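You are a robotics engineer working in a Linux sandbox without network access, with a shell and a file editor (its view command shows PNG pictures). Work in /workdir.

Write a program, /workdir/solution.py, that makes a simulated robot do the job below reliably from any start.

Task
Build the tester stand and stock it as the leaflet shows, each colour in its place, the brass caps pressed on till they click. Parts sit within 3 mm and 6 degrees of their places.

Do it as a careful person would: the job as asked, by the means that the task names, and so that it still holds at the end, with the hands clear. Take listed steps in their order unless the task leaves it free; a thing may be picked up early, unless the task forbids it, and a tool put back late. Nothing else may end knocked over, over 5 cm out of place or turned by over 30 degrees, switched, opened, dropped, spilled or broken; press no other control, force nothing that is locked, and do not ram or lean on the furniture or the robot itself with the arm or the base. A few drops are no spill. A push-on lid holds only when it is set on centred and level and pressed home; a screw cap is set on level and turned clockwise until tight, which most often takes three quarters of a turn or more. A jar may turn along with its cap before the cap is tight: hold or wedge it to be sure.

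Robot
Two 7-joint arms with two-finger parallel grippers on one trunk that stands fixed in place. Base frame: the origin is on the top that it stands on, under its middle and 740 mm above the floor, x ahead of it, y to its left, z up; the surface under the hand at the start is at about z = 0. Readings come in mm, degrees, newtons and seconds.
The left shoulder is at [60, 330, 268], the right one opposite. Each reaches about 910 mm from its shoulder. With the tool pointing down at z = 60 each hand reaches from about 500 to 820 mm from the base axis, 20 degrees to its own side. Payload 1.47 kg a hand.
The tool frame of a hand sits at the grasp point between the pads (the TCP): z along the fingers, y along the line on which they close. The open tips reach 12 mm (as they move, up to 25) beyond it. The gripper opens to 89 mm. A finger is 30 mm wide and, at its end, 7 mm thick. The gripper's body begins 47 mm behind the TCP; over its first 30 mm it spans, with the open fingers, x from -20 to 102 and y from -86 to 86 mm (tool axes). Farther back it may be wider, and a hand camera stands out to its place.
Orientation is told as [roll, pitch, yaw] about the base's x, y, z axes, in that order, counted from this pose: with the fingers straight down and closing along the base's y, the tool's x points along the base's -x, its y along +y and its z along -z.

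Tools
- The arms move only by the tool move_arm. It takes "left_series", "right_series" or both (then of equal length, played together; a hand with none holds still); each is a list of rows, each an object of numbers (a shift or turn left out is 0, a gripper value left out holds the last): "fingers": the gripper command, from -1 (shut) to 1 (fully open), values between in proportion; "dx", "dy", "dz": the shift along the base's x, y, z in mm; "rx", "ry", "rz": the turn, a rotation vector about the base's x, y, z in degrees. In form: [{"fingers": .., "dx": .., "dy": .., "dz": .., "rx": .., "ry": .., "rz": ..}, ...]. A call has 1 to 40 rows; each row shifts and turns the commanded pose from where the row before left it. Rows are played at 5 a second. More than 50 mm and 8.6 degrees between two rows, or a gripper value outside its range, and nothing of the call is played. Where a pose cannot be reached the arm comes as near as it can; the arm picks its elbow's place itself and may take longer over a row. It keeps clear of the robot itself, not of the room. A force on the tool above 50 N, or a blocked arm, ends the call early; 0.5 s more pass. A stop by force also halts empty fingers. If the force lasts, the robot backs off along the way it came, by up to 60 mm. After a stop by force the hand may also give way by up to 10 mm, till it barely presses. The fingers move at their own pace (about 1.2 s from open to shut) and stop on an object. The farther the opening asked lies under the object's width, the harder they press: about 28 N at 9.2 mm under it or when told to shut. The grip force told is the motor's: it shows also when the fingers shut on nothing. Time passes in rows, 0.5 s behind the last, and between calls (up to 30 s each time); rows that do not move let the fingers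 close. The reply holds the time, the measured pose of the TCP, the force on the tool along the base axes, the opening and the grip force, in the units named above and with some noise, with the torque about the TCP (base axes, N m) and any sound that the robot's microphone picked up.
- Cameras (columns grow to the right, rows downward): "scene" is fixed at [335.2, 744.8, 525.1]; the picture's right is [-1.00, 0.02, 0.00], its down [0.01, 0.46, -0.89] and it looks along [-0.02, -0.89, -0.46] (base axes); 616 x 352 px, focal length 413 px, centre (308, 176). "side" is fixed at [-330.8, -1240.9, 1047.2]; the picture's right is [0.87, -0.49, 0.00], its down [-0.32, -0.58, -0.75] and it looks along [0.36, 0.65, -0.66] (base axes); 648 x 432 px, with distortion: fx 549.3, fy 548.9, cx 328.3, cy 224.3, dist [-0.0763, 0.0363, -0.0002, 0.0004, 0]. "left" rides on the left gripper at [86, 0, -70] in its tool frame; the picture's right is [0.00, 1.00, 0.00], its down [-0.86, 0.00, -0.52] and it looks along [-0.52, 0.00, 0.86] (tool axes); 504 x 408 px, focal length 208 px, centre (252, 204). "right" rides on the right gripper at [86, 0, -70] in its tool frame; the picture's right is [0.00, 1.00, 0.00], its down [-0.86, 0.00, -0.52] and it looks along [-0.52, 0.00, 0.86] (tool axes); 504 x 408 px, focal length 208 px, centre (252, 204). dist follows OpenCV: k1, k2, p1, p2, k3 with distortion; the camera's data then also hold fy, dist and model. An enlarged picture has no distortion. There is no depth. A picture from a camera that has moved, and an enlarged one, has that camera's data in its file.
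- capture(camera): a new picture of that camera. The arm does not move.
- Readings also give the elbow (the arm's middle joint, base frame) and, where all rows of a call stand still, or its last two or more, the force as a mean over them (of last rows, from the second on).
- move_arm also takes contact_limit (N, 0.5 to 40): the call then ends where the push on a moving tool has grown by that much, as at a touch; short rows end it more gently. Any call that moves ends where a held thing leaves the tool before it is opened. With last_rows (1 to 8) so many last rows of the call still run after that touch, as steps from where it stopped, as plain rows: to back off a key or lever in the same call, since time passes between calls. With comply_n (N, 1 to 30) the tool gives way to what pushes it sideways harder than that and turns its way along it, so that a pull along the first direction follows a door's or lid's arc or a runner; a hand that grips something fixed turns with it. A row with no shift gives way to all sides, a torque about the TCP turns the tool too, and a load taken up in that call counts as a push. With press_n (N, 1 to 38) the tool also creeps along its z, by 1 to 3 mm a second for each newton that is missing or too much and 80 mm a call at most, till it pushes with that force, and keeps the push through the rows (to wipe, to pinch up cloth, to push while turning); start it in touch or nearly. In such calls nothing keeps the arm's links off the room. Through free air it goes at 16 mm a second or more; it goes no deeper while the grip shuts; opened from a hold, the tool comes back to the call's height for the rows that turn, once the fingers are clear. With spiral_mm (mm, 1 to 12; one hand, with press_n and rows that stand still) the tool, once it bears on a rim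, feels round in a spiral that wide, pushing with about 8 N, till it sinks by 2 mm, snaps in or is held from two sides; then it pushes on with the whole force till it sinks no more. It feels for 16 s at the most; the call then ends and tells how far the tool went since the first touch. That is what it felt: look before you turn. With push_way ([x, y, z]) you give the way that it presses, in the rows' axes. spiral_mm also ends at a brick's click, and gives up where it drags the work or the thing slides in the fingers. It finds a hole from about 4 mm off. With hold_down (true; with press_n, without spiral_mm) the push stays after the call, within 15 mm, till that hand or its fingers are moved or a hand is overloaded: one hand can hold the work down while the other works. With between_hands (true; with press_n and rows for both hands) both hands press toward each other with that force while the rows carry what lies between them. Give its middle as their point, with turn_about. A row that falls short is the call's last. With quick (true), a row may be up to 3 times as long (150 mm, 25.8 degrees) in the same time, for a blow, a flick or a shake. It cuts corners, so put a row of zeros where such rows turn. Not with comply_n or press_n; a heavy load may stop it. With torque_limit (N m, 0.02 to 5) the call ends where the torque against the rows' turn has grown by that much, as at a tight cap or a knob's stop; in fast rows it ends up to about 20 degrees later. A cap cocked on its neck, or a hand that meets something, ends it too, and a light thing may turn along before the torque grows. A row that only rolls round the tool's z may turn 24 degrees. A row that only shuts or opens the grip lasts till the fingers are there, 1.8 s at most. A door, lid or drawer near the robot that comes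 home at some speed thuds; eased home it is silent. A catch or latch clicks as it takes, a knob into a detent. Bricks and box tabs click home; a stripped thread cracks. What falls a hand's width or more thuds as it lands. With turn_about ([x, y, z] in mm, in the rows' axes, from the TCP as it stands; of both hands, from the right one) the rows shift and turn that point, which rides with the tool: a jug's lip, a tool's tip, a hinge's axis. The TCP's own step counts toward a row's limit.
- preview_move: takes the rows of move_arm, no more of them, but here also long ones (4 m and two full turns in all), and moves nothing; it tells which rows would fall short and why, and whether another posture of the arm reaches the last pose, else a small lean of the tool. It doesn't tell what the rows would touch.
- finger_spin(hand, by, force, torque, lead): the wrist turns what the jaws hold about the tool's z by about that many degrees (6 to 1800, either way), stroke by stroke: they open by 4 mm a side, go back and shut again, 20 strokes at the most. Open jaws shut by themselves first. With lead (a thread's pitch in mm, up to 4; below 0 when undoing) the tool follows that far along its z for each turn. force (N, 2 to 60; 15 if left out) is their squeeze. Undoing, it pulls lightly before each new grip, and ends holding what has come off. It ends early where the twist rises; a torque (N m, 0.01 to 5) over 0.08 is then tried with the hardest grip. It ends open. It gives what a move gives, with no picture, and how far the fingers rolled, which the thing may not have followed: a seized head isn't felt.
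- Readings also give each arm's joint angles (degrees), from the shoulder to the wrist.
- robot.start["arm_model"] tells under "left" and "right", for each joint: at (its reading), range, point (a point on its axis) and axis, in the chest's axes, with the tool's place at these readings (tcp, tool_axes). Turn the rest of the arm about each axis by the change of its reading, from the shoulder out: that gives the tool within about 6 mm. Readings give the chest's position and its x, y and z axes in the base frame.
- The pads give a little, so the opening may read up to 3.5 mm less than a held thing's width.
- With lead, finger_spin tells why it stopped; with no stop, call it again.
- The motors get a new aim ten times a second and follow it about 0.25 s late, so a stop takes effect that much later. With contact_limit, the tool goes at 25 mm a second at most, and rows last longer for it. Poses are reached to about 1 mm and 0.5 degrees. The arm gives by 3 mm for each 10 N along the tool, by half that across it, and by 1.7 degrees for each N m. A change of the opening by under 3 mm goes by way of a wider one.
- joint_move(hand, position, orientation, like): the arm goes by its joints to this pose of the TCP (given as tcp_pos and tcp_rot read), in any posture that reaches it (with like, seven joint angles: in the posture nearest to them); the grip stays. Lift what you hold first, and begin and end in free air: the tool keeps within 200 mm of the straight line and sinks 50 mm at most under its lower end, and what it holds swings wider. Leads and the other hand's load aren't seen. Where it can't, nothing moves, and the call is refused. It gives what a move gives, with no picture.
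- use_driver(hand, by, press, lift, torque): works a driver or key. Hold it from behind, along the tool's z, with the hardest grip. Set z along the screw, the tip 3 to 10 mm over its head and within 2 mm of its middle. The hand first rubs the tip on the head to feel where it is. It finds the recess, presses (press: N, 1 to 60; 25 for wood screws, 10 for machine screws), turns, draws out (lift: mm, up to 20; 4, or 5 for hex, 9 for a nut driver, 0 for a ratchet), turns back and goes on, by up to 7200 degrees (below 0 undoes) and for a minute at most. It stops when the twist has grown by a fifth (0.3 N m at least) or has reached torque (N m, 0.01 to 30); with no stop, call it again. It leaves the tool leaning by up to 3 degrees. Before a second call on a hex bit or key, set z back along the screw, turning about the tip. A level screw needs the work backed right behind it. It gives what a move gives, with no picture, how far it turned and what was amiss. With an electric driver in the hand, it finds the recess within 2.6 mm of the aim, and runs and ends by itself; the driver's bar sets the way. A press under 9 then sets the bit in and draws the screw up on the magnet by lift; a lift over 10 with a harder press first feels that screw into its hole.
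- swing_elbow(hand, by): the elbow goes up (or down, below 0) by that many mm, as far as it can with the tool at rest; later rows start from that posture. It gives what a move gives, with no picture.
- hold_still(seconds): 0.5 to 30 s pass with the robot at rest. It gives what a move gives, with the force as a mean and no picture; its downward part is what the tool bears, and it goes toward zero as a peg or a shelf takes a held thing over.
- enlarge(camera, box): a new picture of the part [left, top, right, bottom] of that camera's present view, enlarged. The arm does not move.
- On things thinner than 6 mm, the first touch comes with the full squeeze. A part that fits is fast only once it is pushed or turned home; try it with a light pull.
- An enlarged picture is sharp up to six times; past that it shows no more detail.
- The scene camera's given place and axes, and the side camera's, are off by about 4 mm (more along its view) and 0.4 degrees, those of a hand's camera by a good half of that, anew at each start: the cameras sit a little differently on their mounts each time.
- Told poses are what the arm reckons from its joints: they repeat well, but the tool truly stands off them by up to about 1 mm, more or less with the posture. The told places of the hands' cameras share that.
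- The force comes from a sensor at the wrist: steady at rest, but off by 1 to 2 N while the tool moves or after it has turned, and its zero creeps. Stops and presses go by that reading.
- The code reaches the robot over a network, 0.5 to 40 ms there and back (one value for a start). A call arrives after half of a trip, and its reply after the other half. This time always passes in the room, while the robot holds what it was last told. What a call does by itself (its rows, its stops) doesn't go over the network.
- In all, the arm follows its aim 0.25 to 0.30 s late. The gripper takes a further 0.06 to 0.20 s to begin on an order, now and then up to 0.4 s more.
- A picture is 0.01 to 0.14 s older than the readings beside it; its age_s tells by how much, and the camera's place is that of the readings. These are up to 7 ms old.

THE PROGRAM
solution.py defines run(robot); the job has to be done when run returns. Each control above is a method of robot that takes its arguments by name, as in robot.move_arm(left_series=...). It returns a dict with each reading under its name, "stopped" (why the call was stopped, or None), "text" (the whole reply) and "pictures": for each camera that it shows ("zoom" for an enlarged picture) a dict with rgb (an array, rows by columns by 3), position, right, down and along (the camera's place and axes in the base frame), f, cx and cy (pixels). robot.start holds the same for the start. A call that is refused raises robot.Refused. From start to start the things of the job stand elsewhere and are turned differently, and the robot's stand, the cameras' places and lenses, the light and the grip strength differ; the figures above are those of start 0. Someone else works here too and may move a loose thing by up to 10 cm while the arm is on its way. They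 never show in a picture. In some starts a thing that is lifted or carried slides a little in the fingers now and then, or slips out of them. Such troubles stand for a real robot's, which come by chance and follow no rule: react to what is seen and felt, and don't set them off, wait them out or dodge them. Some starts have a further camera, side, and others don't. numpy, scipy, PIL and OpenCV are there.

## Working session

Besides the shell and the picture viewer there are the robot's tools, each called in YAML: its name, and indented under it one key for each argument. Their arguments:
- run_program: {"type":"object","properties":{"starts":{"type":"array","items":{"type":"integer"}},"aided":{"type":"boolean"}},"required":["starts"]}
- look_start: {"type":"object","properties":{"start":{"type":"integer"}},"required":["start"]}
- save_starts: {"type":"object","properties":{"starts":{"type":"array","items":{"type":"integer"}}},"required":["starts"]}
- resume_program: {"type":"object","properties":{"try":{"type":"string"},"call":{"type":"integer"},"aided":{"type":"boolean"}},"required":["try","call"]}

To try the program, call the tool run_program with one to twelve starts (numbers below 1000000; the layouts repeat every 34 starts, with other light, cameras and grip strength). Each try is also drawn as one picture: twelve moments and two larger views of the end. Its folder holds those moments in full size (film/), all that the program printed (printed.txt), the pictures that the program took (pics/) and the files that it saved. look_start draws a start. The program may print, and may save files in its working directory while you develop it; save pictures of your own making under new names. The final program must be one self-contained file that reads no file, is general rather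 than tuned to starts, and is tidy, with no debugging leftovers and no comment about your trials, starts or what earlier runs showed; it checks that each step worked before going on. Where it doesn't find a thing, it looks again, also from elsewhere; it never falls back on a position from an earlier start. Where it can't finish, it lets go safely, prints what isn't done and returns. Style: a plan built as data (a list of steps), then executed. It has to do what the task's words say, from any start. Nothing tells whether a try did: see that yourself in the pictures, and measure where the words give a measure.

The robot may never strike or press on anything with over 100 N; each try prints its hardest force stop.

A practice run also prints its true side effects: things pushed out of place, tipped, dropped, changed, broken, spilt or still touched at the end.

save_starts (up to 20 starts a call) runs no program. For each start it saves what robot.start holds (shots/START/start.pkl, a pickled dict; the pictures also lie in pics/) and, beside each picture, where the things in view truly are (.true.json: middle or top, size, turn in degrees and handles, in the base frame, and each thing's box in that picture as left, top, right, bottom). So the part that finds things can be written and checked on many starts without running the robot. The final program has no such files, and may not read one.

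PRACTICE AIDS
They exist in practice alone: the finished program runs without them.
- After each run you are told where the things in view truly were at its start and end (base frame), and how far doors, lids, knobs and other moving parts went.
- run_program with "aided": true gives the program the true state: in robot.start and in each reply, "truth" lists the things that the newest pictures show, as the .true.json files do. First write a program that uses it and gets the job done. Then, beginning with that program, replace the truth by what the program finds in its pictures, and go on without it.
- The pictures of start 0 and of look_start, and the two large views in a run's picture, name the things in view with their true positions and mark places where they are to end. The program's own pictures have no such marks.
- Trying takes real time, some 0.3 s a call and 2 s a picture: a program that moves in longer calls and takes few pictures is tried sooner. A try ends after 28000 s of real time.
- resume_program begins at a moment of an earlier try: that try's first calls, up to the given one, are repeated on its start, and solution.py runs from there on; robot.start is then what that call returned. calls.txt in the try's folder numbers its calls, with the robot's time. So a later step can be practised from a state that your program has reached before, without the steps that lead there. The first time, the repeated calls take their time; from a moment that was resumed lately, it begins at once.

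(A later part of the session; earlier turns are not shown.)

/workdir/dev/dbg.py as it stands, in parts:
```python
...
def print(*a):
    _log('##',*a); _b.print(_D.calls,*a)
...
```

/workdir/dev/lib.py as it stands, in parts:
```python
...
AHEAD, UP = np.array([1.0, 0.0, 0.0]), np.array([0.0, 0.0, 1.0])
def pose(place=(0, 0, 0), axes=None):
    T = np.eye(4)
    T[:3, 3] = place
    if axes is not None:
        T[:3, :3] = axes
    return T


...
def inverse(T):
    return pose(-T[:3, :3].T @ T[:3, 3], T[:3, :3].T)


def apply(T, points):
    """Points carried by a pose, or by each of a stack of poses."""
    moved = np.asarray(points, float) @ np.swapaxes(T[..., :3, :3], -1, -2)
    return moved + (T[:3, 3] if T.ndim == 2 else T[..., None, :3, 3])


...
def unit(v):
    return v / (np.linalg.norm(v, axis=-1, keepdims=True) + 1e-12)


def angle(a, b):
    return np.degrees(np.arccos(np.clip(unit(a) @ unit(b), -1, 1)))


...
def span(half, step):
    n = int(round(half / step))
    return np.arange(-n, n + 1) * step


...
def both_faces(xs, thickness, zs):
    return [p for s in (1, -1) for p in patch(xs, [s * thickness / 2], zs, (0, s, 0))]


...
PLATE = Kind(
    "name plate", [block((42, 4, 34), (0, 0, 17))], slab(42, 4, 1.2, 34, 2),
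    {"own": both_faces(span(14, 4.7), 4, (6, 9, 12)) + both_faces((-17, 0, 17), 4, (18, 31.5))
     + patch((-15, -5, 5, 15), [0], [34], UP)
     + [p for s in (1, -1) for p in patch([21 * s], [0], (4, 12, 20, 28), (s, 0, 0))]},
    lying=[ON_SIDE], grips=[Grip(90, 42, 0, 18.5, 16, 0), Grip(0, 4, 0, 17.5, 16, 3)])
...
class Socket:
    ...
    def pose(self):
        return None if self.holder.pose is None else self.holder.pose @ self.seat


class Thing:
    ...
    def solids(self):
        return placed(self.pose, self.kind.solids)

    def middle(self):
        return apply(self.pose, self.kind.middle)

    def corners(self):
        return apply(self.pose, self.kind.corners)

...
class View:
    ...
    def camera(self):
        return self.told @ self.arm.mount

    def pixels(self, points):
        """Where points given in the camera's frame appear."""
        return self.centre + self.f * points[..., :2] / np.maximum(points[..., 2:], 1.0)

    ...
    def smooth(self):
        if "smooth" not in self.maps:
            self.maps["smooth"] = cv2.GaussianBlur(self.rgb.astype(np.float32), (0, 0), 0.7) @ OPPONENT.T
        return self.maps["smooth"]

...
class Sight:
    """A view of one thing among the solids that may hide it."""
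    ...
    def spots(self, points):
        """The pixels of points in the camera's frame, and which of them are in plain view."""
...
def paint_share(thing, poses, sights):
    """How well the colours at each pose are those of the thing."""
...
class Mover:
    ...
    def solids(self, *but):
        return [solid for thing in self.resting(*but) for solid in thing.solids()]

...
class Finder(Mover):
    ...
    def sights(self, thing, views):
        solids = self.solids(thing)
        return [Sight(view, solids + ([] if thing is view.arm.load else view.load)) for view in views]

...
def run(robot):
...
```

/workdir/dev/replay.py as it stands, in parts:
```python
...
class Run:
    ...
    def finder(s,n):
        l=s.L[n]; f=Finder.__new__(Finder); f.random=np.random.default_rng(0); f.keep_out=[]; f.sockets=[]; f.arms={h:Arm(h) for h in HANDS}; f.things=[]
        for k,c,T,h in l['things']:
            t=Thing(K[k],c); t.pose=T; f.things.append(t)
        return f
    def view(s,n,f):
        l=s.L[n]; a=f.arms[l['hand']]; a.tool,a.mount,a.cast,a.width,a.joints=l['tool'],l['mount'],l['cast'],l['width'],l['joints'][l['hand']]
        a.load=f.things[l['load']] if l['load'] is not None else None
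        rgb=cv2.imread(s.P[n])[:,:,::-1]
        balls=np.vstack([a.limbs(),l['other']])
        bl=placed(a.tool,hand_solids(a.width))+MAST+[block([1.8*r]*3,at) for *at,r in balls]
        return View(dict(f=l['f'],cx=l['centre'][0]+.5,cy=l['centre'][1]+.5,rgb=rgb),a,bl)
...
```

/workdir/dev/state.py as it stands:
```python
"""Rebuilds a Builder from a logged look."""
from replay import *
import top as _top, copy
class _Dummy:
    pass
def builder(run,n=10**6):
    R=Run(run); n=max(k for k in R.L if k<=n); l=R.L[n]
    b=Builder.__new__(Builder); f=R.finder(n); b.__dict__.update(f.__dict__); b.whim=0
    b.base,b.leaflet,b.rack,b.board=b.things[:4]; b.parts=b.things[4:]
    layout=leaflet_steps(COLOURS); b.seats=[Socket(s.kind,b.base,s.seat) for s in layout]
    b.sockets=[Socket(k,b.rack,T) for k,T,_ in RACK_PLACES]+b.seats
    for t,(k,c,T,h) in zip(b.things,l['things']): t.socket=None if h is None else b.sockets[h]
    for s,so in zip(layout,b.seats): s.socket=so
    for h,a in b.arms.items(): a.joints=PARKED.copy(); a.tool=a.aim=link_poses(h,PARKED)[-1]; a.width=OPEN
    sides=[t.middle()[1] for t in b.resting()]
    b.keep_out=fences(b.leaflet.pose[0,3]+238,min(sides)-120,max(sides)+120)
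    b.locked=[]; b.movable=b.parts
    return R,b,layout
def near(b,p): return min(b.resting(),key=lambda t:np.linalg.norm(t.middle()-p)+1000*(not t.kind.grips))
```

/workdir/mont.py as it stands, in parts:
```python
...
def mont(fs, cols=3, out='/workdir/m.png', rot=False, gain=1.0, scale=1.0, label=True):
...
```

```bash
cd /workdir && (awk '$1>=108 && $1<=132' runs/033_start102/log.txt | grep -vE 'swing|fit (base|rack)' | cut -c1-4,10-150 | sed 's/ name plate//; s/err \[[^]]*\]//'; echo; awk '$1>=209 && $1<=235' runs/033_start104/log.txt | grep -vE 'swing|fit (base|rack)' | cut -c1-4,10-150 | sed 's/ name plate//; s/err \[[^]]*\]//'; awk '$1>=350 && $1<=365' runs/033_start104/log.txt | grep -E 'green name' | cut -c1-4,10-150 | sed 's/ name plate//') ; cat > dev/t25.py <<'E'
from state import *
ims=[]
for a in sys.argv[1:]:
    if '_' in a: R=Run(a); run=a; continue
    n=min(k for k in R.L if k>=int(a)); im=np.clip(cv2.imread(R.P[n])*1.3,0,255).astype(np.uint8); cv2.putText(im,run[-3:]+' '+str(n),(3,13),0,.45,(0,255,255),1); ims.append(im)
mont(ims,3 if len(ims) in (3,5,6,9) else 4)
E
python3 dev/replay.py 033_start102 104 112 123 131 033_start104 205 224 235 363
```

```text
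 109   fit purple [109] 48/22 n60 STILL [-1.2  0.1 -0.1 -0.  -0.1  0.8] 
 109   fit purple [109] 71/77 n62 LOOSE [-0.2  1.1  0.4  0.7 -0.1 -0.1] 
 109   fit purple [109] 61/62 n79 STANDING [-2.5 -0.8  0.  -0.  -0.   0.2] 
 110   play r 3 [ -0.2   0.7 -77.5   0.7  -0.1  -0.1] w19.5 F [0.3 0.3 0.2]  moved [  0.3   0.4 -77. ] 
 111   fit purple [111] 31/14 n55 STILL [-0.6  0.2 -0.2 -0.  -0.1  0.3] BAD
 111   fit purple [111] 66/69 n72 LOOSE [-0.3  8.5  3.6  2.1  0.3 -0.1] 
 111   fit purple [111] 57/50 n73 STANDING [ -2.5 -10.2   0.2  -0.    0.    0.8] 
 112   play r 7 [ -0.2   7.5 -18.    2.1   0.3  -0.1] w19.5 F [-0.1 -0.3  0. ]  moved [ -0.2   8.1 -18.9] 
 113   play r 1 [0. 0. 0. 0. 0. 0.] w3.9 F [ 0.1 -0.1 -0.2]  moved [0. 0. 0.] 
 114   play r 7 [  0.   0. 110.   0.   0.   0.] w3.9 F [-0.1  0.1  0. ]  moved [ -0.7   0.  110.7] 
 118   fit purple [117, 118] 66/74 n54 GRIPPED [-0.9 -0.1 -0.3 -0.  -0.  -0. ] 
 118   fit purple [117, 118] 78/86 n43 SLID [-3.5 -0.1  3.6 -0.  -0.1 -0. ] 
 118   fit purple [117, 118] 78/86 n41 SLIPPED [-3.1 -0.1  3.8 -0.  -4.  -0.1] 
 119   play r 4 [  4.4  -1.1 -97.5  -0.1  -0.2  -0.1] w3.9 F [-0.1  0.  -0.1]  moved [  3.4  -0.8 -98.4] 
 122   play r 1 [-0.9  0.2 -0.1  0.1  0.1 -0.1] w3.9 F [ 0.   0.  -0.2]  moved [0.  0.  0.2] 
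 123   play r 1 [-0.9  0.2 -0.3  0.1  0.2 -0.1] w3.9 F [ 0.2  0.1 -0.1]  moved [-1.1 -0.2  0. ] 
 124   play r 1 [ 0.2  0.4 -0.3 -0.3 -0.5 -0.1] w3.9 F [-0.2  0.  -0.2]  moved [-0.1  0.1  0. ] 
 125   play r 22 [  0.    0.  -21.2   0.    0.    0. ] w3.9 F [ 0.2 -0.2  0.9]  moved [-0.1 -0.1 -2.4] stopped in row 4 (r
 126   play r 10 [0. 0. 0. 0. 0. 0.] w3.9 F [ 0.1 -0.2  1.3]  moved [ 0.4  0.2 -0.1] 
 127   play r 10 [0. 0. 0. 0. 0. 0.] w3.9 F [ 1.  -0.6  3.1]  moved [ 1.2  0.3 -0.1] 
 128   play r 10 [0. 0. 0. 0. 0. 0.] w3.9 F [ 1.3 -0.6  2.9]  moved [-0.2 -0.2 -0.3] 
 129   play r 10 [0. 0. 0. 0. 0. 0.] w3.9 F [ 2.1 -1.   2.9]  moved [-0.2  0.4 -0.7] 
 130 SINK purple at -93 mm False proud 16.5 calls 6 at [ 0.7  0.1 16.5 -0.1 -0.1  0.1]
 132   fit purple [131, 132] 69/27 n46 GRIPPED [ 0.1  0.1  0.  -0.   0.   0.1] 
 132   fit purple [131, 132] 74/25 n44 SLID [ 1.   0.1  0.7 -0.   0.   0. ] 
 132   fit purple [131, 132] 73/25 n45 SLIPPED [ 1.   0.1  0.4 -0.   1.2  0.2] 

 209   fit pink [209] 84/80 n45 STILL [-0.8  0.5  0.  -0.  -0.  -0.1] 
 210   play r 3 [  0.1   0.6 -68.4  -0.    0.   -0.1] w19.7 F [ 0.   0.  -0.3]  moved [ -0.6   0.9 -68.3] 
 211   fit pink [211] 75/80 n45 STILL [-0.8  0.5  0.1 -0.  -0.  -0. ] 
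 211   fit pink [209, 211] 84/89 n91 STILL [-0.8  0.6  0.1 -0.  -0.  -0.1] 
 212   play r 8 [ -0.1   0.1 -21.9  -0.   -0.    0. ] w19.7 F [ 0.2 -0.1  0.1]  moved [  0.7   0.3 -21.8] 
 213   play r 1 [0. 0. 0. 0. 0. 0.] w4.1 F [ 0.  -0.1  0.1]  moved [0. 0. 0.] 
 214   play r 8 [  0.   0. 120.   0.   0.   0.] w4.1 F [-0.1  0.2 -0.1]  moved [ -0.1  -0.1 120.3] 
 215 REFUSED joint_move it found no way there; nothing moved
 219   fit pink [218, 219] 50/80 n13 GRIPPED [ 0.5  0.2  0.4 -0.   0.   0. ] 
 219   fit pink [218, 219] 49/79 n11 SLID [-0.1  0.2  2.  -0.  -0.   0. ] 
 219   fit pink [218, 219] 50/79 n11 SLIPPED [ 0.2  0.1  1.7 -0.  -0.6  0.2] 
 220   play r 4 [  1.1  -0.9 -99.5  -0.   -0.   -0.1] w4.1 F [ 0.   0.1 -0.1]  moved [  0.8  -0.2 -99.1] 
 223   play r 1 [ 0.3 -0.4 -1.   0.   0.2  0.3] w4.1 F [ 0.   0.  -0.3]  moved [ 0.7 -0.9 -0.9] 
 224   play r 1 [-0.4  0.5 -0.1 -0.  -0.3 -0.2] w4.1 F [-0.2 -0.2 -0.1]  moved [ 0.2  0.4 -0.2] 
 225   play r 1 [-0.6  0.1  0.1  0.   0.2 -0.2] w4.1 F [-0.1  0.2  0. ]  moved [-1.1  0.4  0. ] 
 226   play r 21 [  0.    0.  -20.9   0.    0.    0. ] w4.1 F [-0.2  0.1  0.9]  moved [ 0.3  0.1 -0.5] stopped in row 4 (r
 227   play r 10 [0. 0. 0. 0. 0. 0.] w4.1 F [ 2.4 -0.1  0.7]  moved [ 0.7 -0.3 -4.6] 
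 228   play r 7 [0. 0. 0. 0. 0. 0.] w4.1 F [-0.1 -0.4  2.4]  moved [  0.4   0.4 -11.2] 
 229   play r 4 [0. 0. 0. 0. 0. 0.] w4.1 F [-1.3 -1.   5.7]  moved [0.2 0.1 0. ] 
 230   play r 10 [0. 0. 0. 0. 0. 0.] w4.1 F [ 0.8 -0.8  2.9]  moved [-0.3 -0.5  0. ] 
 231   play r 10 [0. 0. 0. 0. 0. 0.] w4.1 F [ 0.8 -0.5  3.2]  moved [0.4 0.  0. ] 
 232   play r 10 [0. 0. 0. 0. 0. 0.] w4.1 F [ 0.5 -0.8  3. ]  moved [0.1 0.2 0. ] 
 233   play r 4 [0. 0. 0. 0. 0. 0.] w4.1 F [-0.7 -2.2  9.6]  moved [ 0.   0.4 -0.1] 
 234 SINK pink at -31 mm False proud 3.6 calls 9 at [-1.  -0.7  3.6 -0.  -0.2 -0.2]
 353   fit green [353] 0/0 n0  [ 0.  0. -0.  0.  0.  0.] BAD
 353   fit green [353] 61/0 n51  [-0.5  0.2 -0.2  0.2 -0.1  0.1] BAD
 353   fit green [353] 60/50 n56  [-0.1  0.2 -0.  -0.  -0.  -0.1] 
 353   fit green [353] 34/0 n64  [-1.5 -2.5 -1.   0.5 -0.   0.2] BAD
 353   fit green [353] 26/1 n5  [-0.2  0.  -0.   0.   0.   0. ] BAD
 353   search green ('58/80 n71', [398.0, -338.0, 27.0], 27) 
 353   fit green [353] 68/80 n71 STILL [-0.  0.  0. -0.  0.  0.] 
 353   fit green [353] 68/80 n71 LOOSE [-0.1  0.   0.2 -0.  -0.1  0.1] 
 353   fit green [353] 68/80 n71 STILL [-0.  0.  0. -0.  0.  0.] 
 365   fit green [356, 359, 362, 365] 38/24 n356 STILL [-0.4  0.5  0.6  0.1  0.   2.1] BAD
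 365   fit green [356, 359, 362, 365] 64/32 n288 LOOSE [-5.   1.7 -0.7  5.1 16.3  1.9] 
 365   fit green [356, 359, 362, 365] 73/39 n239 STANDING [-2.9  0.   0.1 -0.   0.  -0.1] 
 365   fit green [356, 359, 362, 365] 21/0 n219  [-3.7  0.   1.9  0.2 -0.7 -0.2] BAD
 365   fit green [356, 359, 362, 365] 36/0 n234  [ 1.2 -0.9 -1.3  0.   1.5 -0.2] BAD
 365   fit green [356, 359, 362, 365] 73/39 n239  [-0.4  0.3  0.3 -0.   0.  -0. ] 
 365   fit green [356, 359, 362, 365] 37/0 n55  [ 0.8 -0.8 -0.2  0.1  0.2  0. ] BAD
 365   fit green [356, 359, 362, 365] 30/0 n31  [-0.3 -5.8 -2.   1.2  0.4 -0.8] BAD
 365   search green ('69/39 n239', [390.0, -337.0, 26.0], 0) 
 365   fit green [356, 359, 362, 365] 73/39 n239  [-0.  -0.   0.  -0.1  0.1  0. ] 
 365   fit green [356, 359, 362, 365] 76/61 n107  [ 0.1  0.1  0.9 -0.2 -0.2 -0. ] 
 365   fit green [356, 359, 362, 365] 73/39 n239  [-0.   0.   0.   0.   0.1  0. ] 
 365   fit green [356, 359, 362, 365] 77/61 n107  [ 0.1  0.1  0.9 -0.1 -0.2 -0. ] 
 365   fit green [356, 359, 362, 365] 72/36 n239 STILL [-0.1 -0.1  0.3  0.   0.   0. ] 
 365   fit green [356, 359, 362, 365] 73/36 n239 LOOSE [-0.1 -0.1  0.3  0.1  0.2  0. ] 
 365   fit green [356, 359, 362, 365] 72/34 n239 STANDING [ 0.  0.  1. -0.  0. -0.] 
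 365   fit green [356, 359, 362, 365] 72/36 n239 STILL [-0.  -0.   0.2 -0.   0.   0. ] 
 365 EXAMINED green ([390.0, -337.0, 27.0], 180)
 365 PICK green [ 390. -337.   27.] tilt 179 right 4.5 w42 lean 165 to [ 160. -637.   17.] tilt 179
```

View /workdir/m.png

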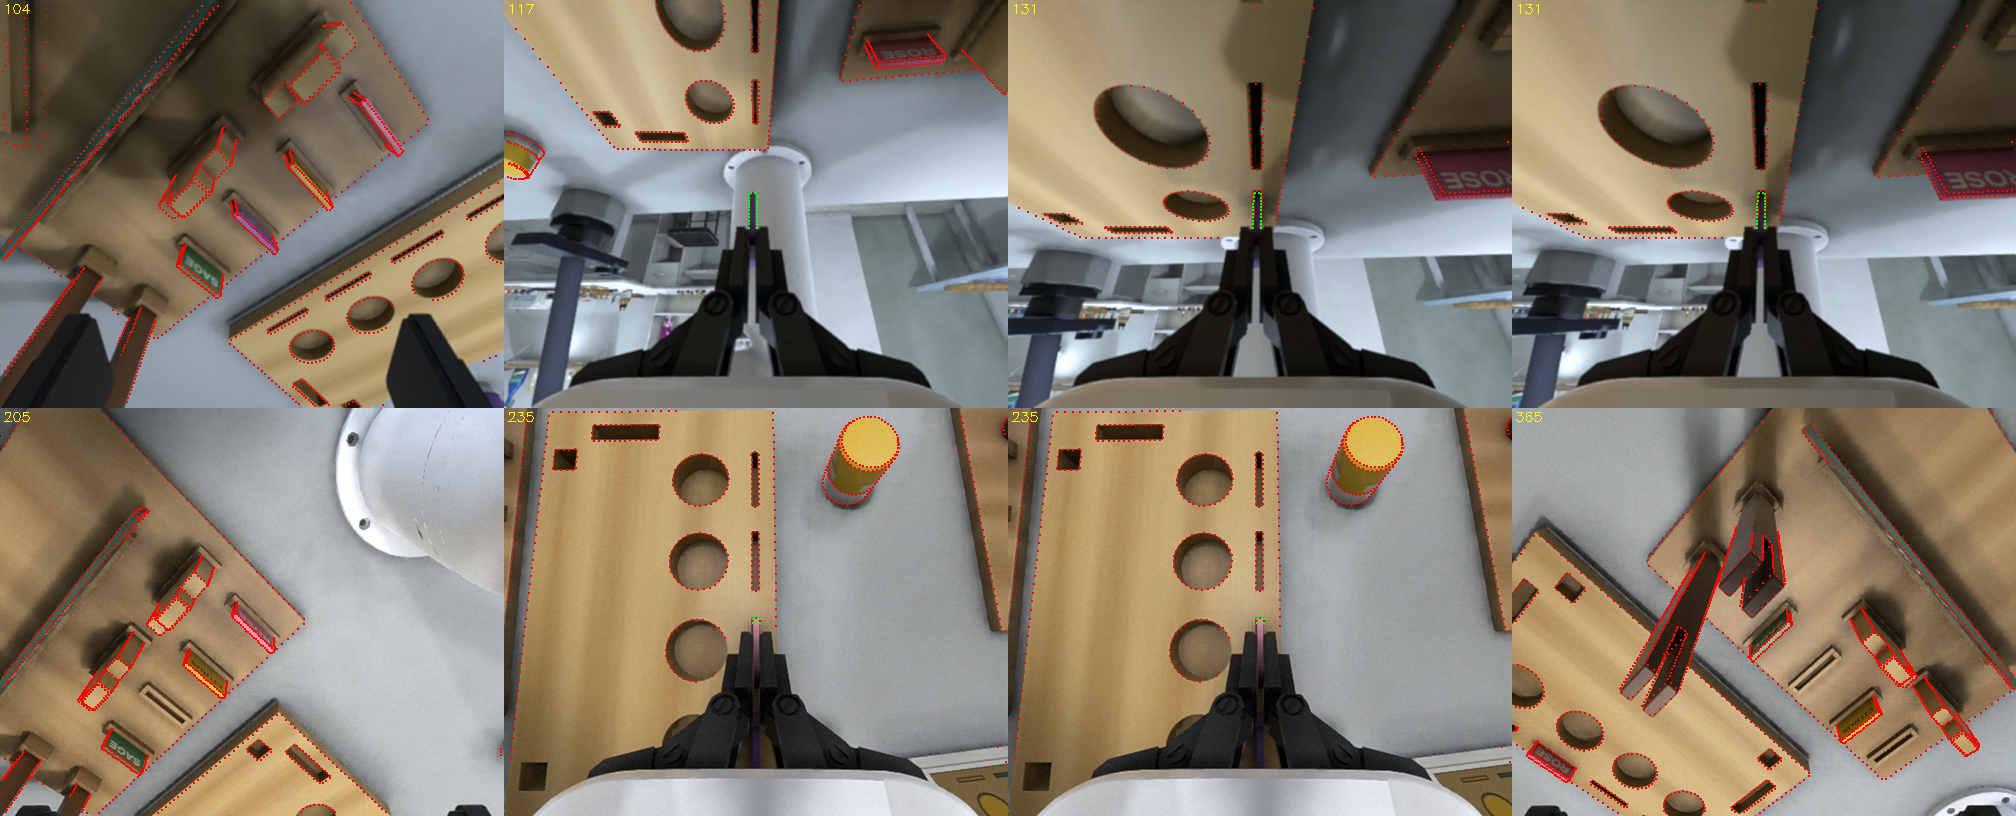

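```bash
cd /workdir && cat > dev/t29.py <<'E'
from state import *
import re
def ink(T,sights,zs):
    S=np.array(both_faces(span(13,0.8),4,zs)); tot=[];
    for s in sights:
        local=inverse(s.view.camera())@T
        P,N=apply(local,S[:,0]),S[:,1]@local[:3,:3].T
        at,seen=s.spots(P); w=seen&(-(N*unit(P)).sum(-1)>0.3)
        if w.sum()>60:
            v=s.view.smooth()[at][w]; tot.append((np.linalg.norm(v.std(0))/(v[:,0].mean()+10),w.sum()))
    return np.round(np.average([t[0] for t in tot],weights=[t[1] for t in tot])*100) if tot else -1
ims=[]
for d in sorted(glob.glob('/workdir/runs/033_*')):
    R=Run(d)
    for line in open(R.d+'/log.txt'):
        m=re.match(r'\s*(\d+)\s+\d+ EXAMINED (\w+) name plate \(',line)
        if not m: continue
        n=int(m[1]); ks=[k for k in sorted(R.L) if k<=n][-4:]; nx=[k for k in R.L if k>n]
        if not nx: continue
        f=R.finder(min(nx)); th=[t for t in f.things if str(t)==m[2]+' name plate'][0]
        if th.pose is None: continue
        views=[R.view(k,f) for k in ks]; s=f.sights(th,views)
        Ts=[th.pose,th.pose@PLATE.flip]
        pa=[paint_share(th,T[None],s)[0] for T in Ts]
        print(d[-3:],n,m[2],round(angle(th.pose[:3,2],UP)),'paint %d/%d'%(100*pa[0],100*pa[1]),'ink',[ink(T,s,np.arange(21,28.1,0.8)) for T in Ts],end=' | ')
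        best=max(views,key=lambda v:abs(unit(v.camera()[:3,3]-th.middle())@th.pose[:3,1])*v.f*(Sight(v,f.solids(th)).spots(apply(inverse(v.camera()),th.corners()))[1].mean()+.1))
        side=np.sign((best.camera()[:3,3]-th.middle())@th.pose[:3,1])
        g=np.dstack(np.meshgrid(np.linspace(24,-24,120)*side,np.linspace(37,-3,100))); P=np.dstack([g[...,0],2*side+0*g[...,0],g[...,1]])
        px=best.pixels(apply(inverse(best.camera())@th.pose,P)).astype(np.float32)
        im=cv2.remap(best.rgb[:,:,::-1].copy(),px,None,cv2.INTER_CUBIC); im=np.clip(im*(200/np.percentile(im,98)),0,255).astype(np.uint8); cv2.putText(im,d[-3:]+' '+str(n),(3,95),0,.35,(0,255,255),1); ims.append(im)
    print()
mont(ims,10)
E
cd dev; python3 t29.py
```

```text
102 106 purple 9 paint 38/22 ink [np.float64(13.0), np.float64(13.0)] | 102 201 purple 0 paint 97/82 ink [np.float64(12.0), np.float64(4.0)] | 102 245 pink 96 paint 98/69 ink [np.float64(13.0), np.float64(2.0)] | 102 347 green 84 paint 94/50 ink [np.float64(19.0), np.float64(1.0)] | 102 361 green 88 paint 94/48 ink [np.float64(19.0), np.float64(1.0)] | 102 391 green 83 paint 94/50 ink [np.float64(19.0), np.float64(1.0)] | 102 415 green 78 paint 90/42 ink [np.float64(19.0), np.float64(8.0)] | 
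103 68 purple 17 paint 98/80 ink [np.float64(17.0), np.float64(9.0)] | 103 111 pink 107 paint 98/72 ink [np.float64(16.0), np.float64(5.0)] | 103 214 green 74 paint 59/47 ink [-1, -1] | 103 250 pink 90 paint 98/77 ink [np.float64(16.0), np.float64(2.0)] | 103 272 pink 90 paint 98/79 ink [np.float64(16.0), np.float64(2.0)] | 
104 64 purple 104 paint 94/62 ink [np.float64(22.0), np.float64(2.0)] | 104 121 purple 90 paint 98/71 ink [np.float64(20.0), np.float64(2.0)] | 104 207 pink 0 paint 48/36 ink [np.float64(11.0), np.float64(11.0)] | 104 311 pink 0 paint 98/78 ink [np.float64(8.0), np.float64(5.0)] | 104 365 green 180 paint 34/41 ink [-1, -1] | 
105 68 purple 13 paint 51/38 ink [np.float64(15.0), np.float64(12.0)] | 105 128 purple 0 paint 98/85 ink [np.float64(13.0), np.float64(5.0)] | 105 231 green 18 paint 59/26 ink [np.float64(14.0), np.float64(7.0)] | 105 265 pink 18 paint 82/63 ink [np.float64(8.0), -1] | 
106 68 purple 14 paint 45/36 ink [np.float64(13.0), np.float64(6.0)] | 106 111 pink 0 paint 49/11 ink [np.float64(8.0), -1] | 106 168 green 17 paint 68/31 ink [np.float64(15.0), np.float64(9.0)] | 
107 67 purple 0 paint 42/43 ink [np.float64(14.0), np.float64(10.0)] | 107 111 pink 13 paint 53/30 ink [np.float64(9.0), np.float64(7.0)] | 107 162 green 14 paint 48/30 ink [np.float64(18.0), np.float64(16.0)] | 
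109 70 purple 12 paint 74/70 ink [np.float64(16.0), np.float64(9.0)] | 109 114 pink 0 paint 49/28 ink [np.float64(9.0), np.float64(13.0)] | 109 160 green 11 paint 57/35 ink [-1, -1] | 
110 67 purple 0 paint 37/45 ink [np.float64(10.0), np.float64(12.0)] | 110 112 pink 14 paint 62/27 ink [np.float64(13.0), np.float64(16.0)] | 110 161 green 0 paint 39/39 ink [np.float64(10.0), -1] | 
112 66 purple 104 paint 96/79 ink [np.float64(23.0), np.float64(3.0)] | 112 102 purple 90 paint 98/77 ink [np.float64(23.0), np.float64(3.0)] | 112 209 pink 71 paint 90/45 ink [np.float64(15.0), np.float64(12.0)] | 112 225 pink 71 paint 88/45 ink [np.float64(15.0), np.float64(12.0)] | 
114 69 purple 0 paint 38/38 ink [np.float64(15.0), np.float64(10.0)] | 114 116 pink 110 paint 97/81 ink [np.float64(16.0), np.float64(2.0)] | 114 131 pink 103 paint 95/74 ink [np.float64(17.0), np.float64(2.0)] | 114 215 green 106 paint 94/61 ink [np.float64(26.0), np.float64(2.0)] | 
```

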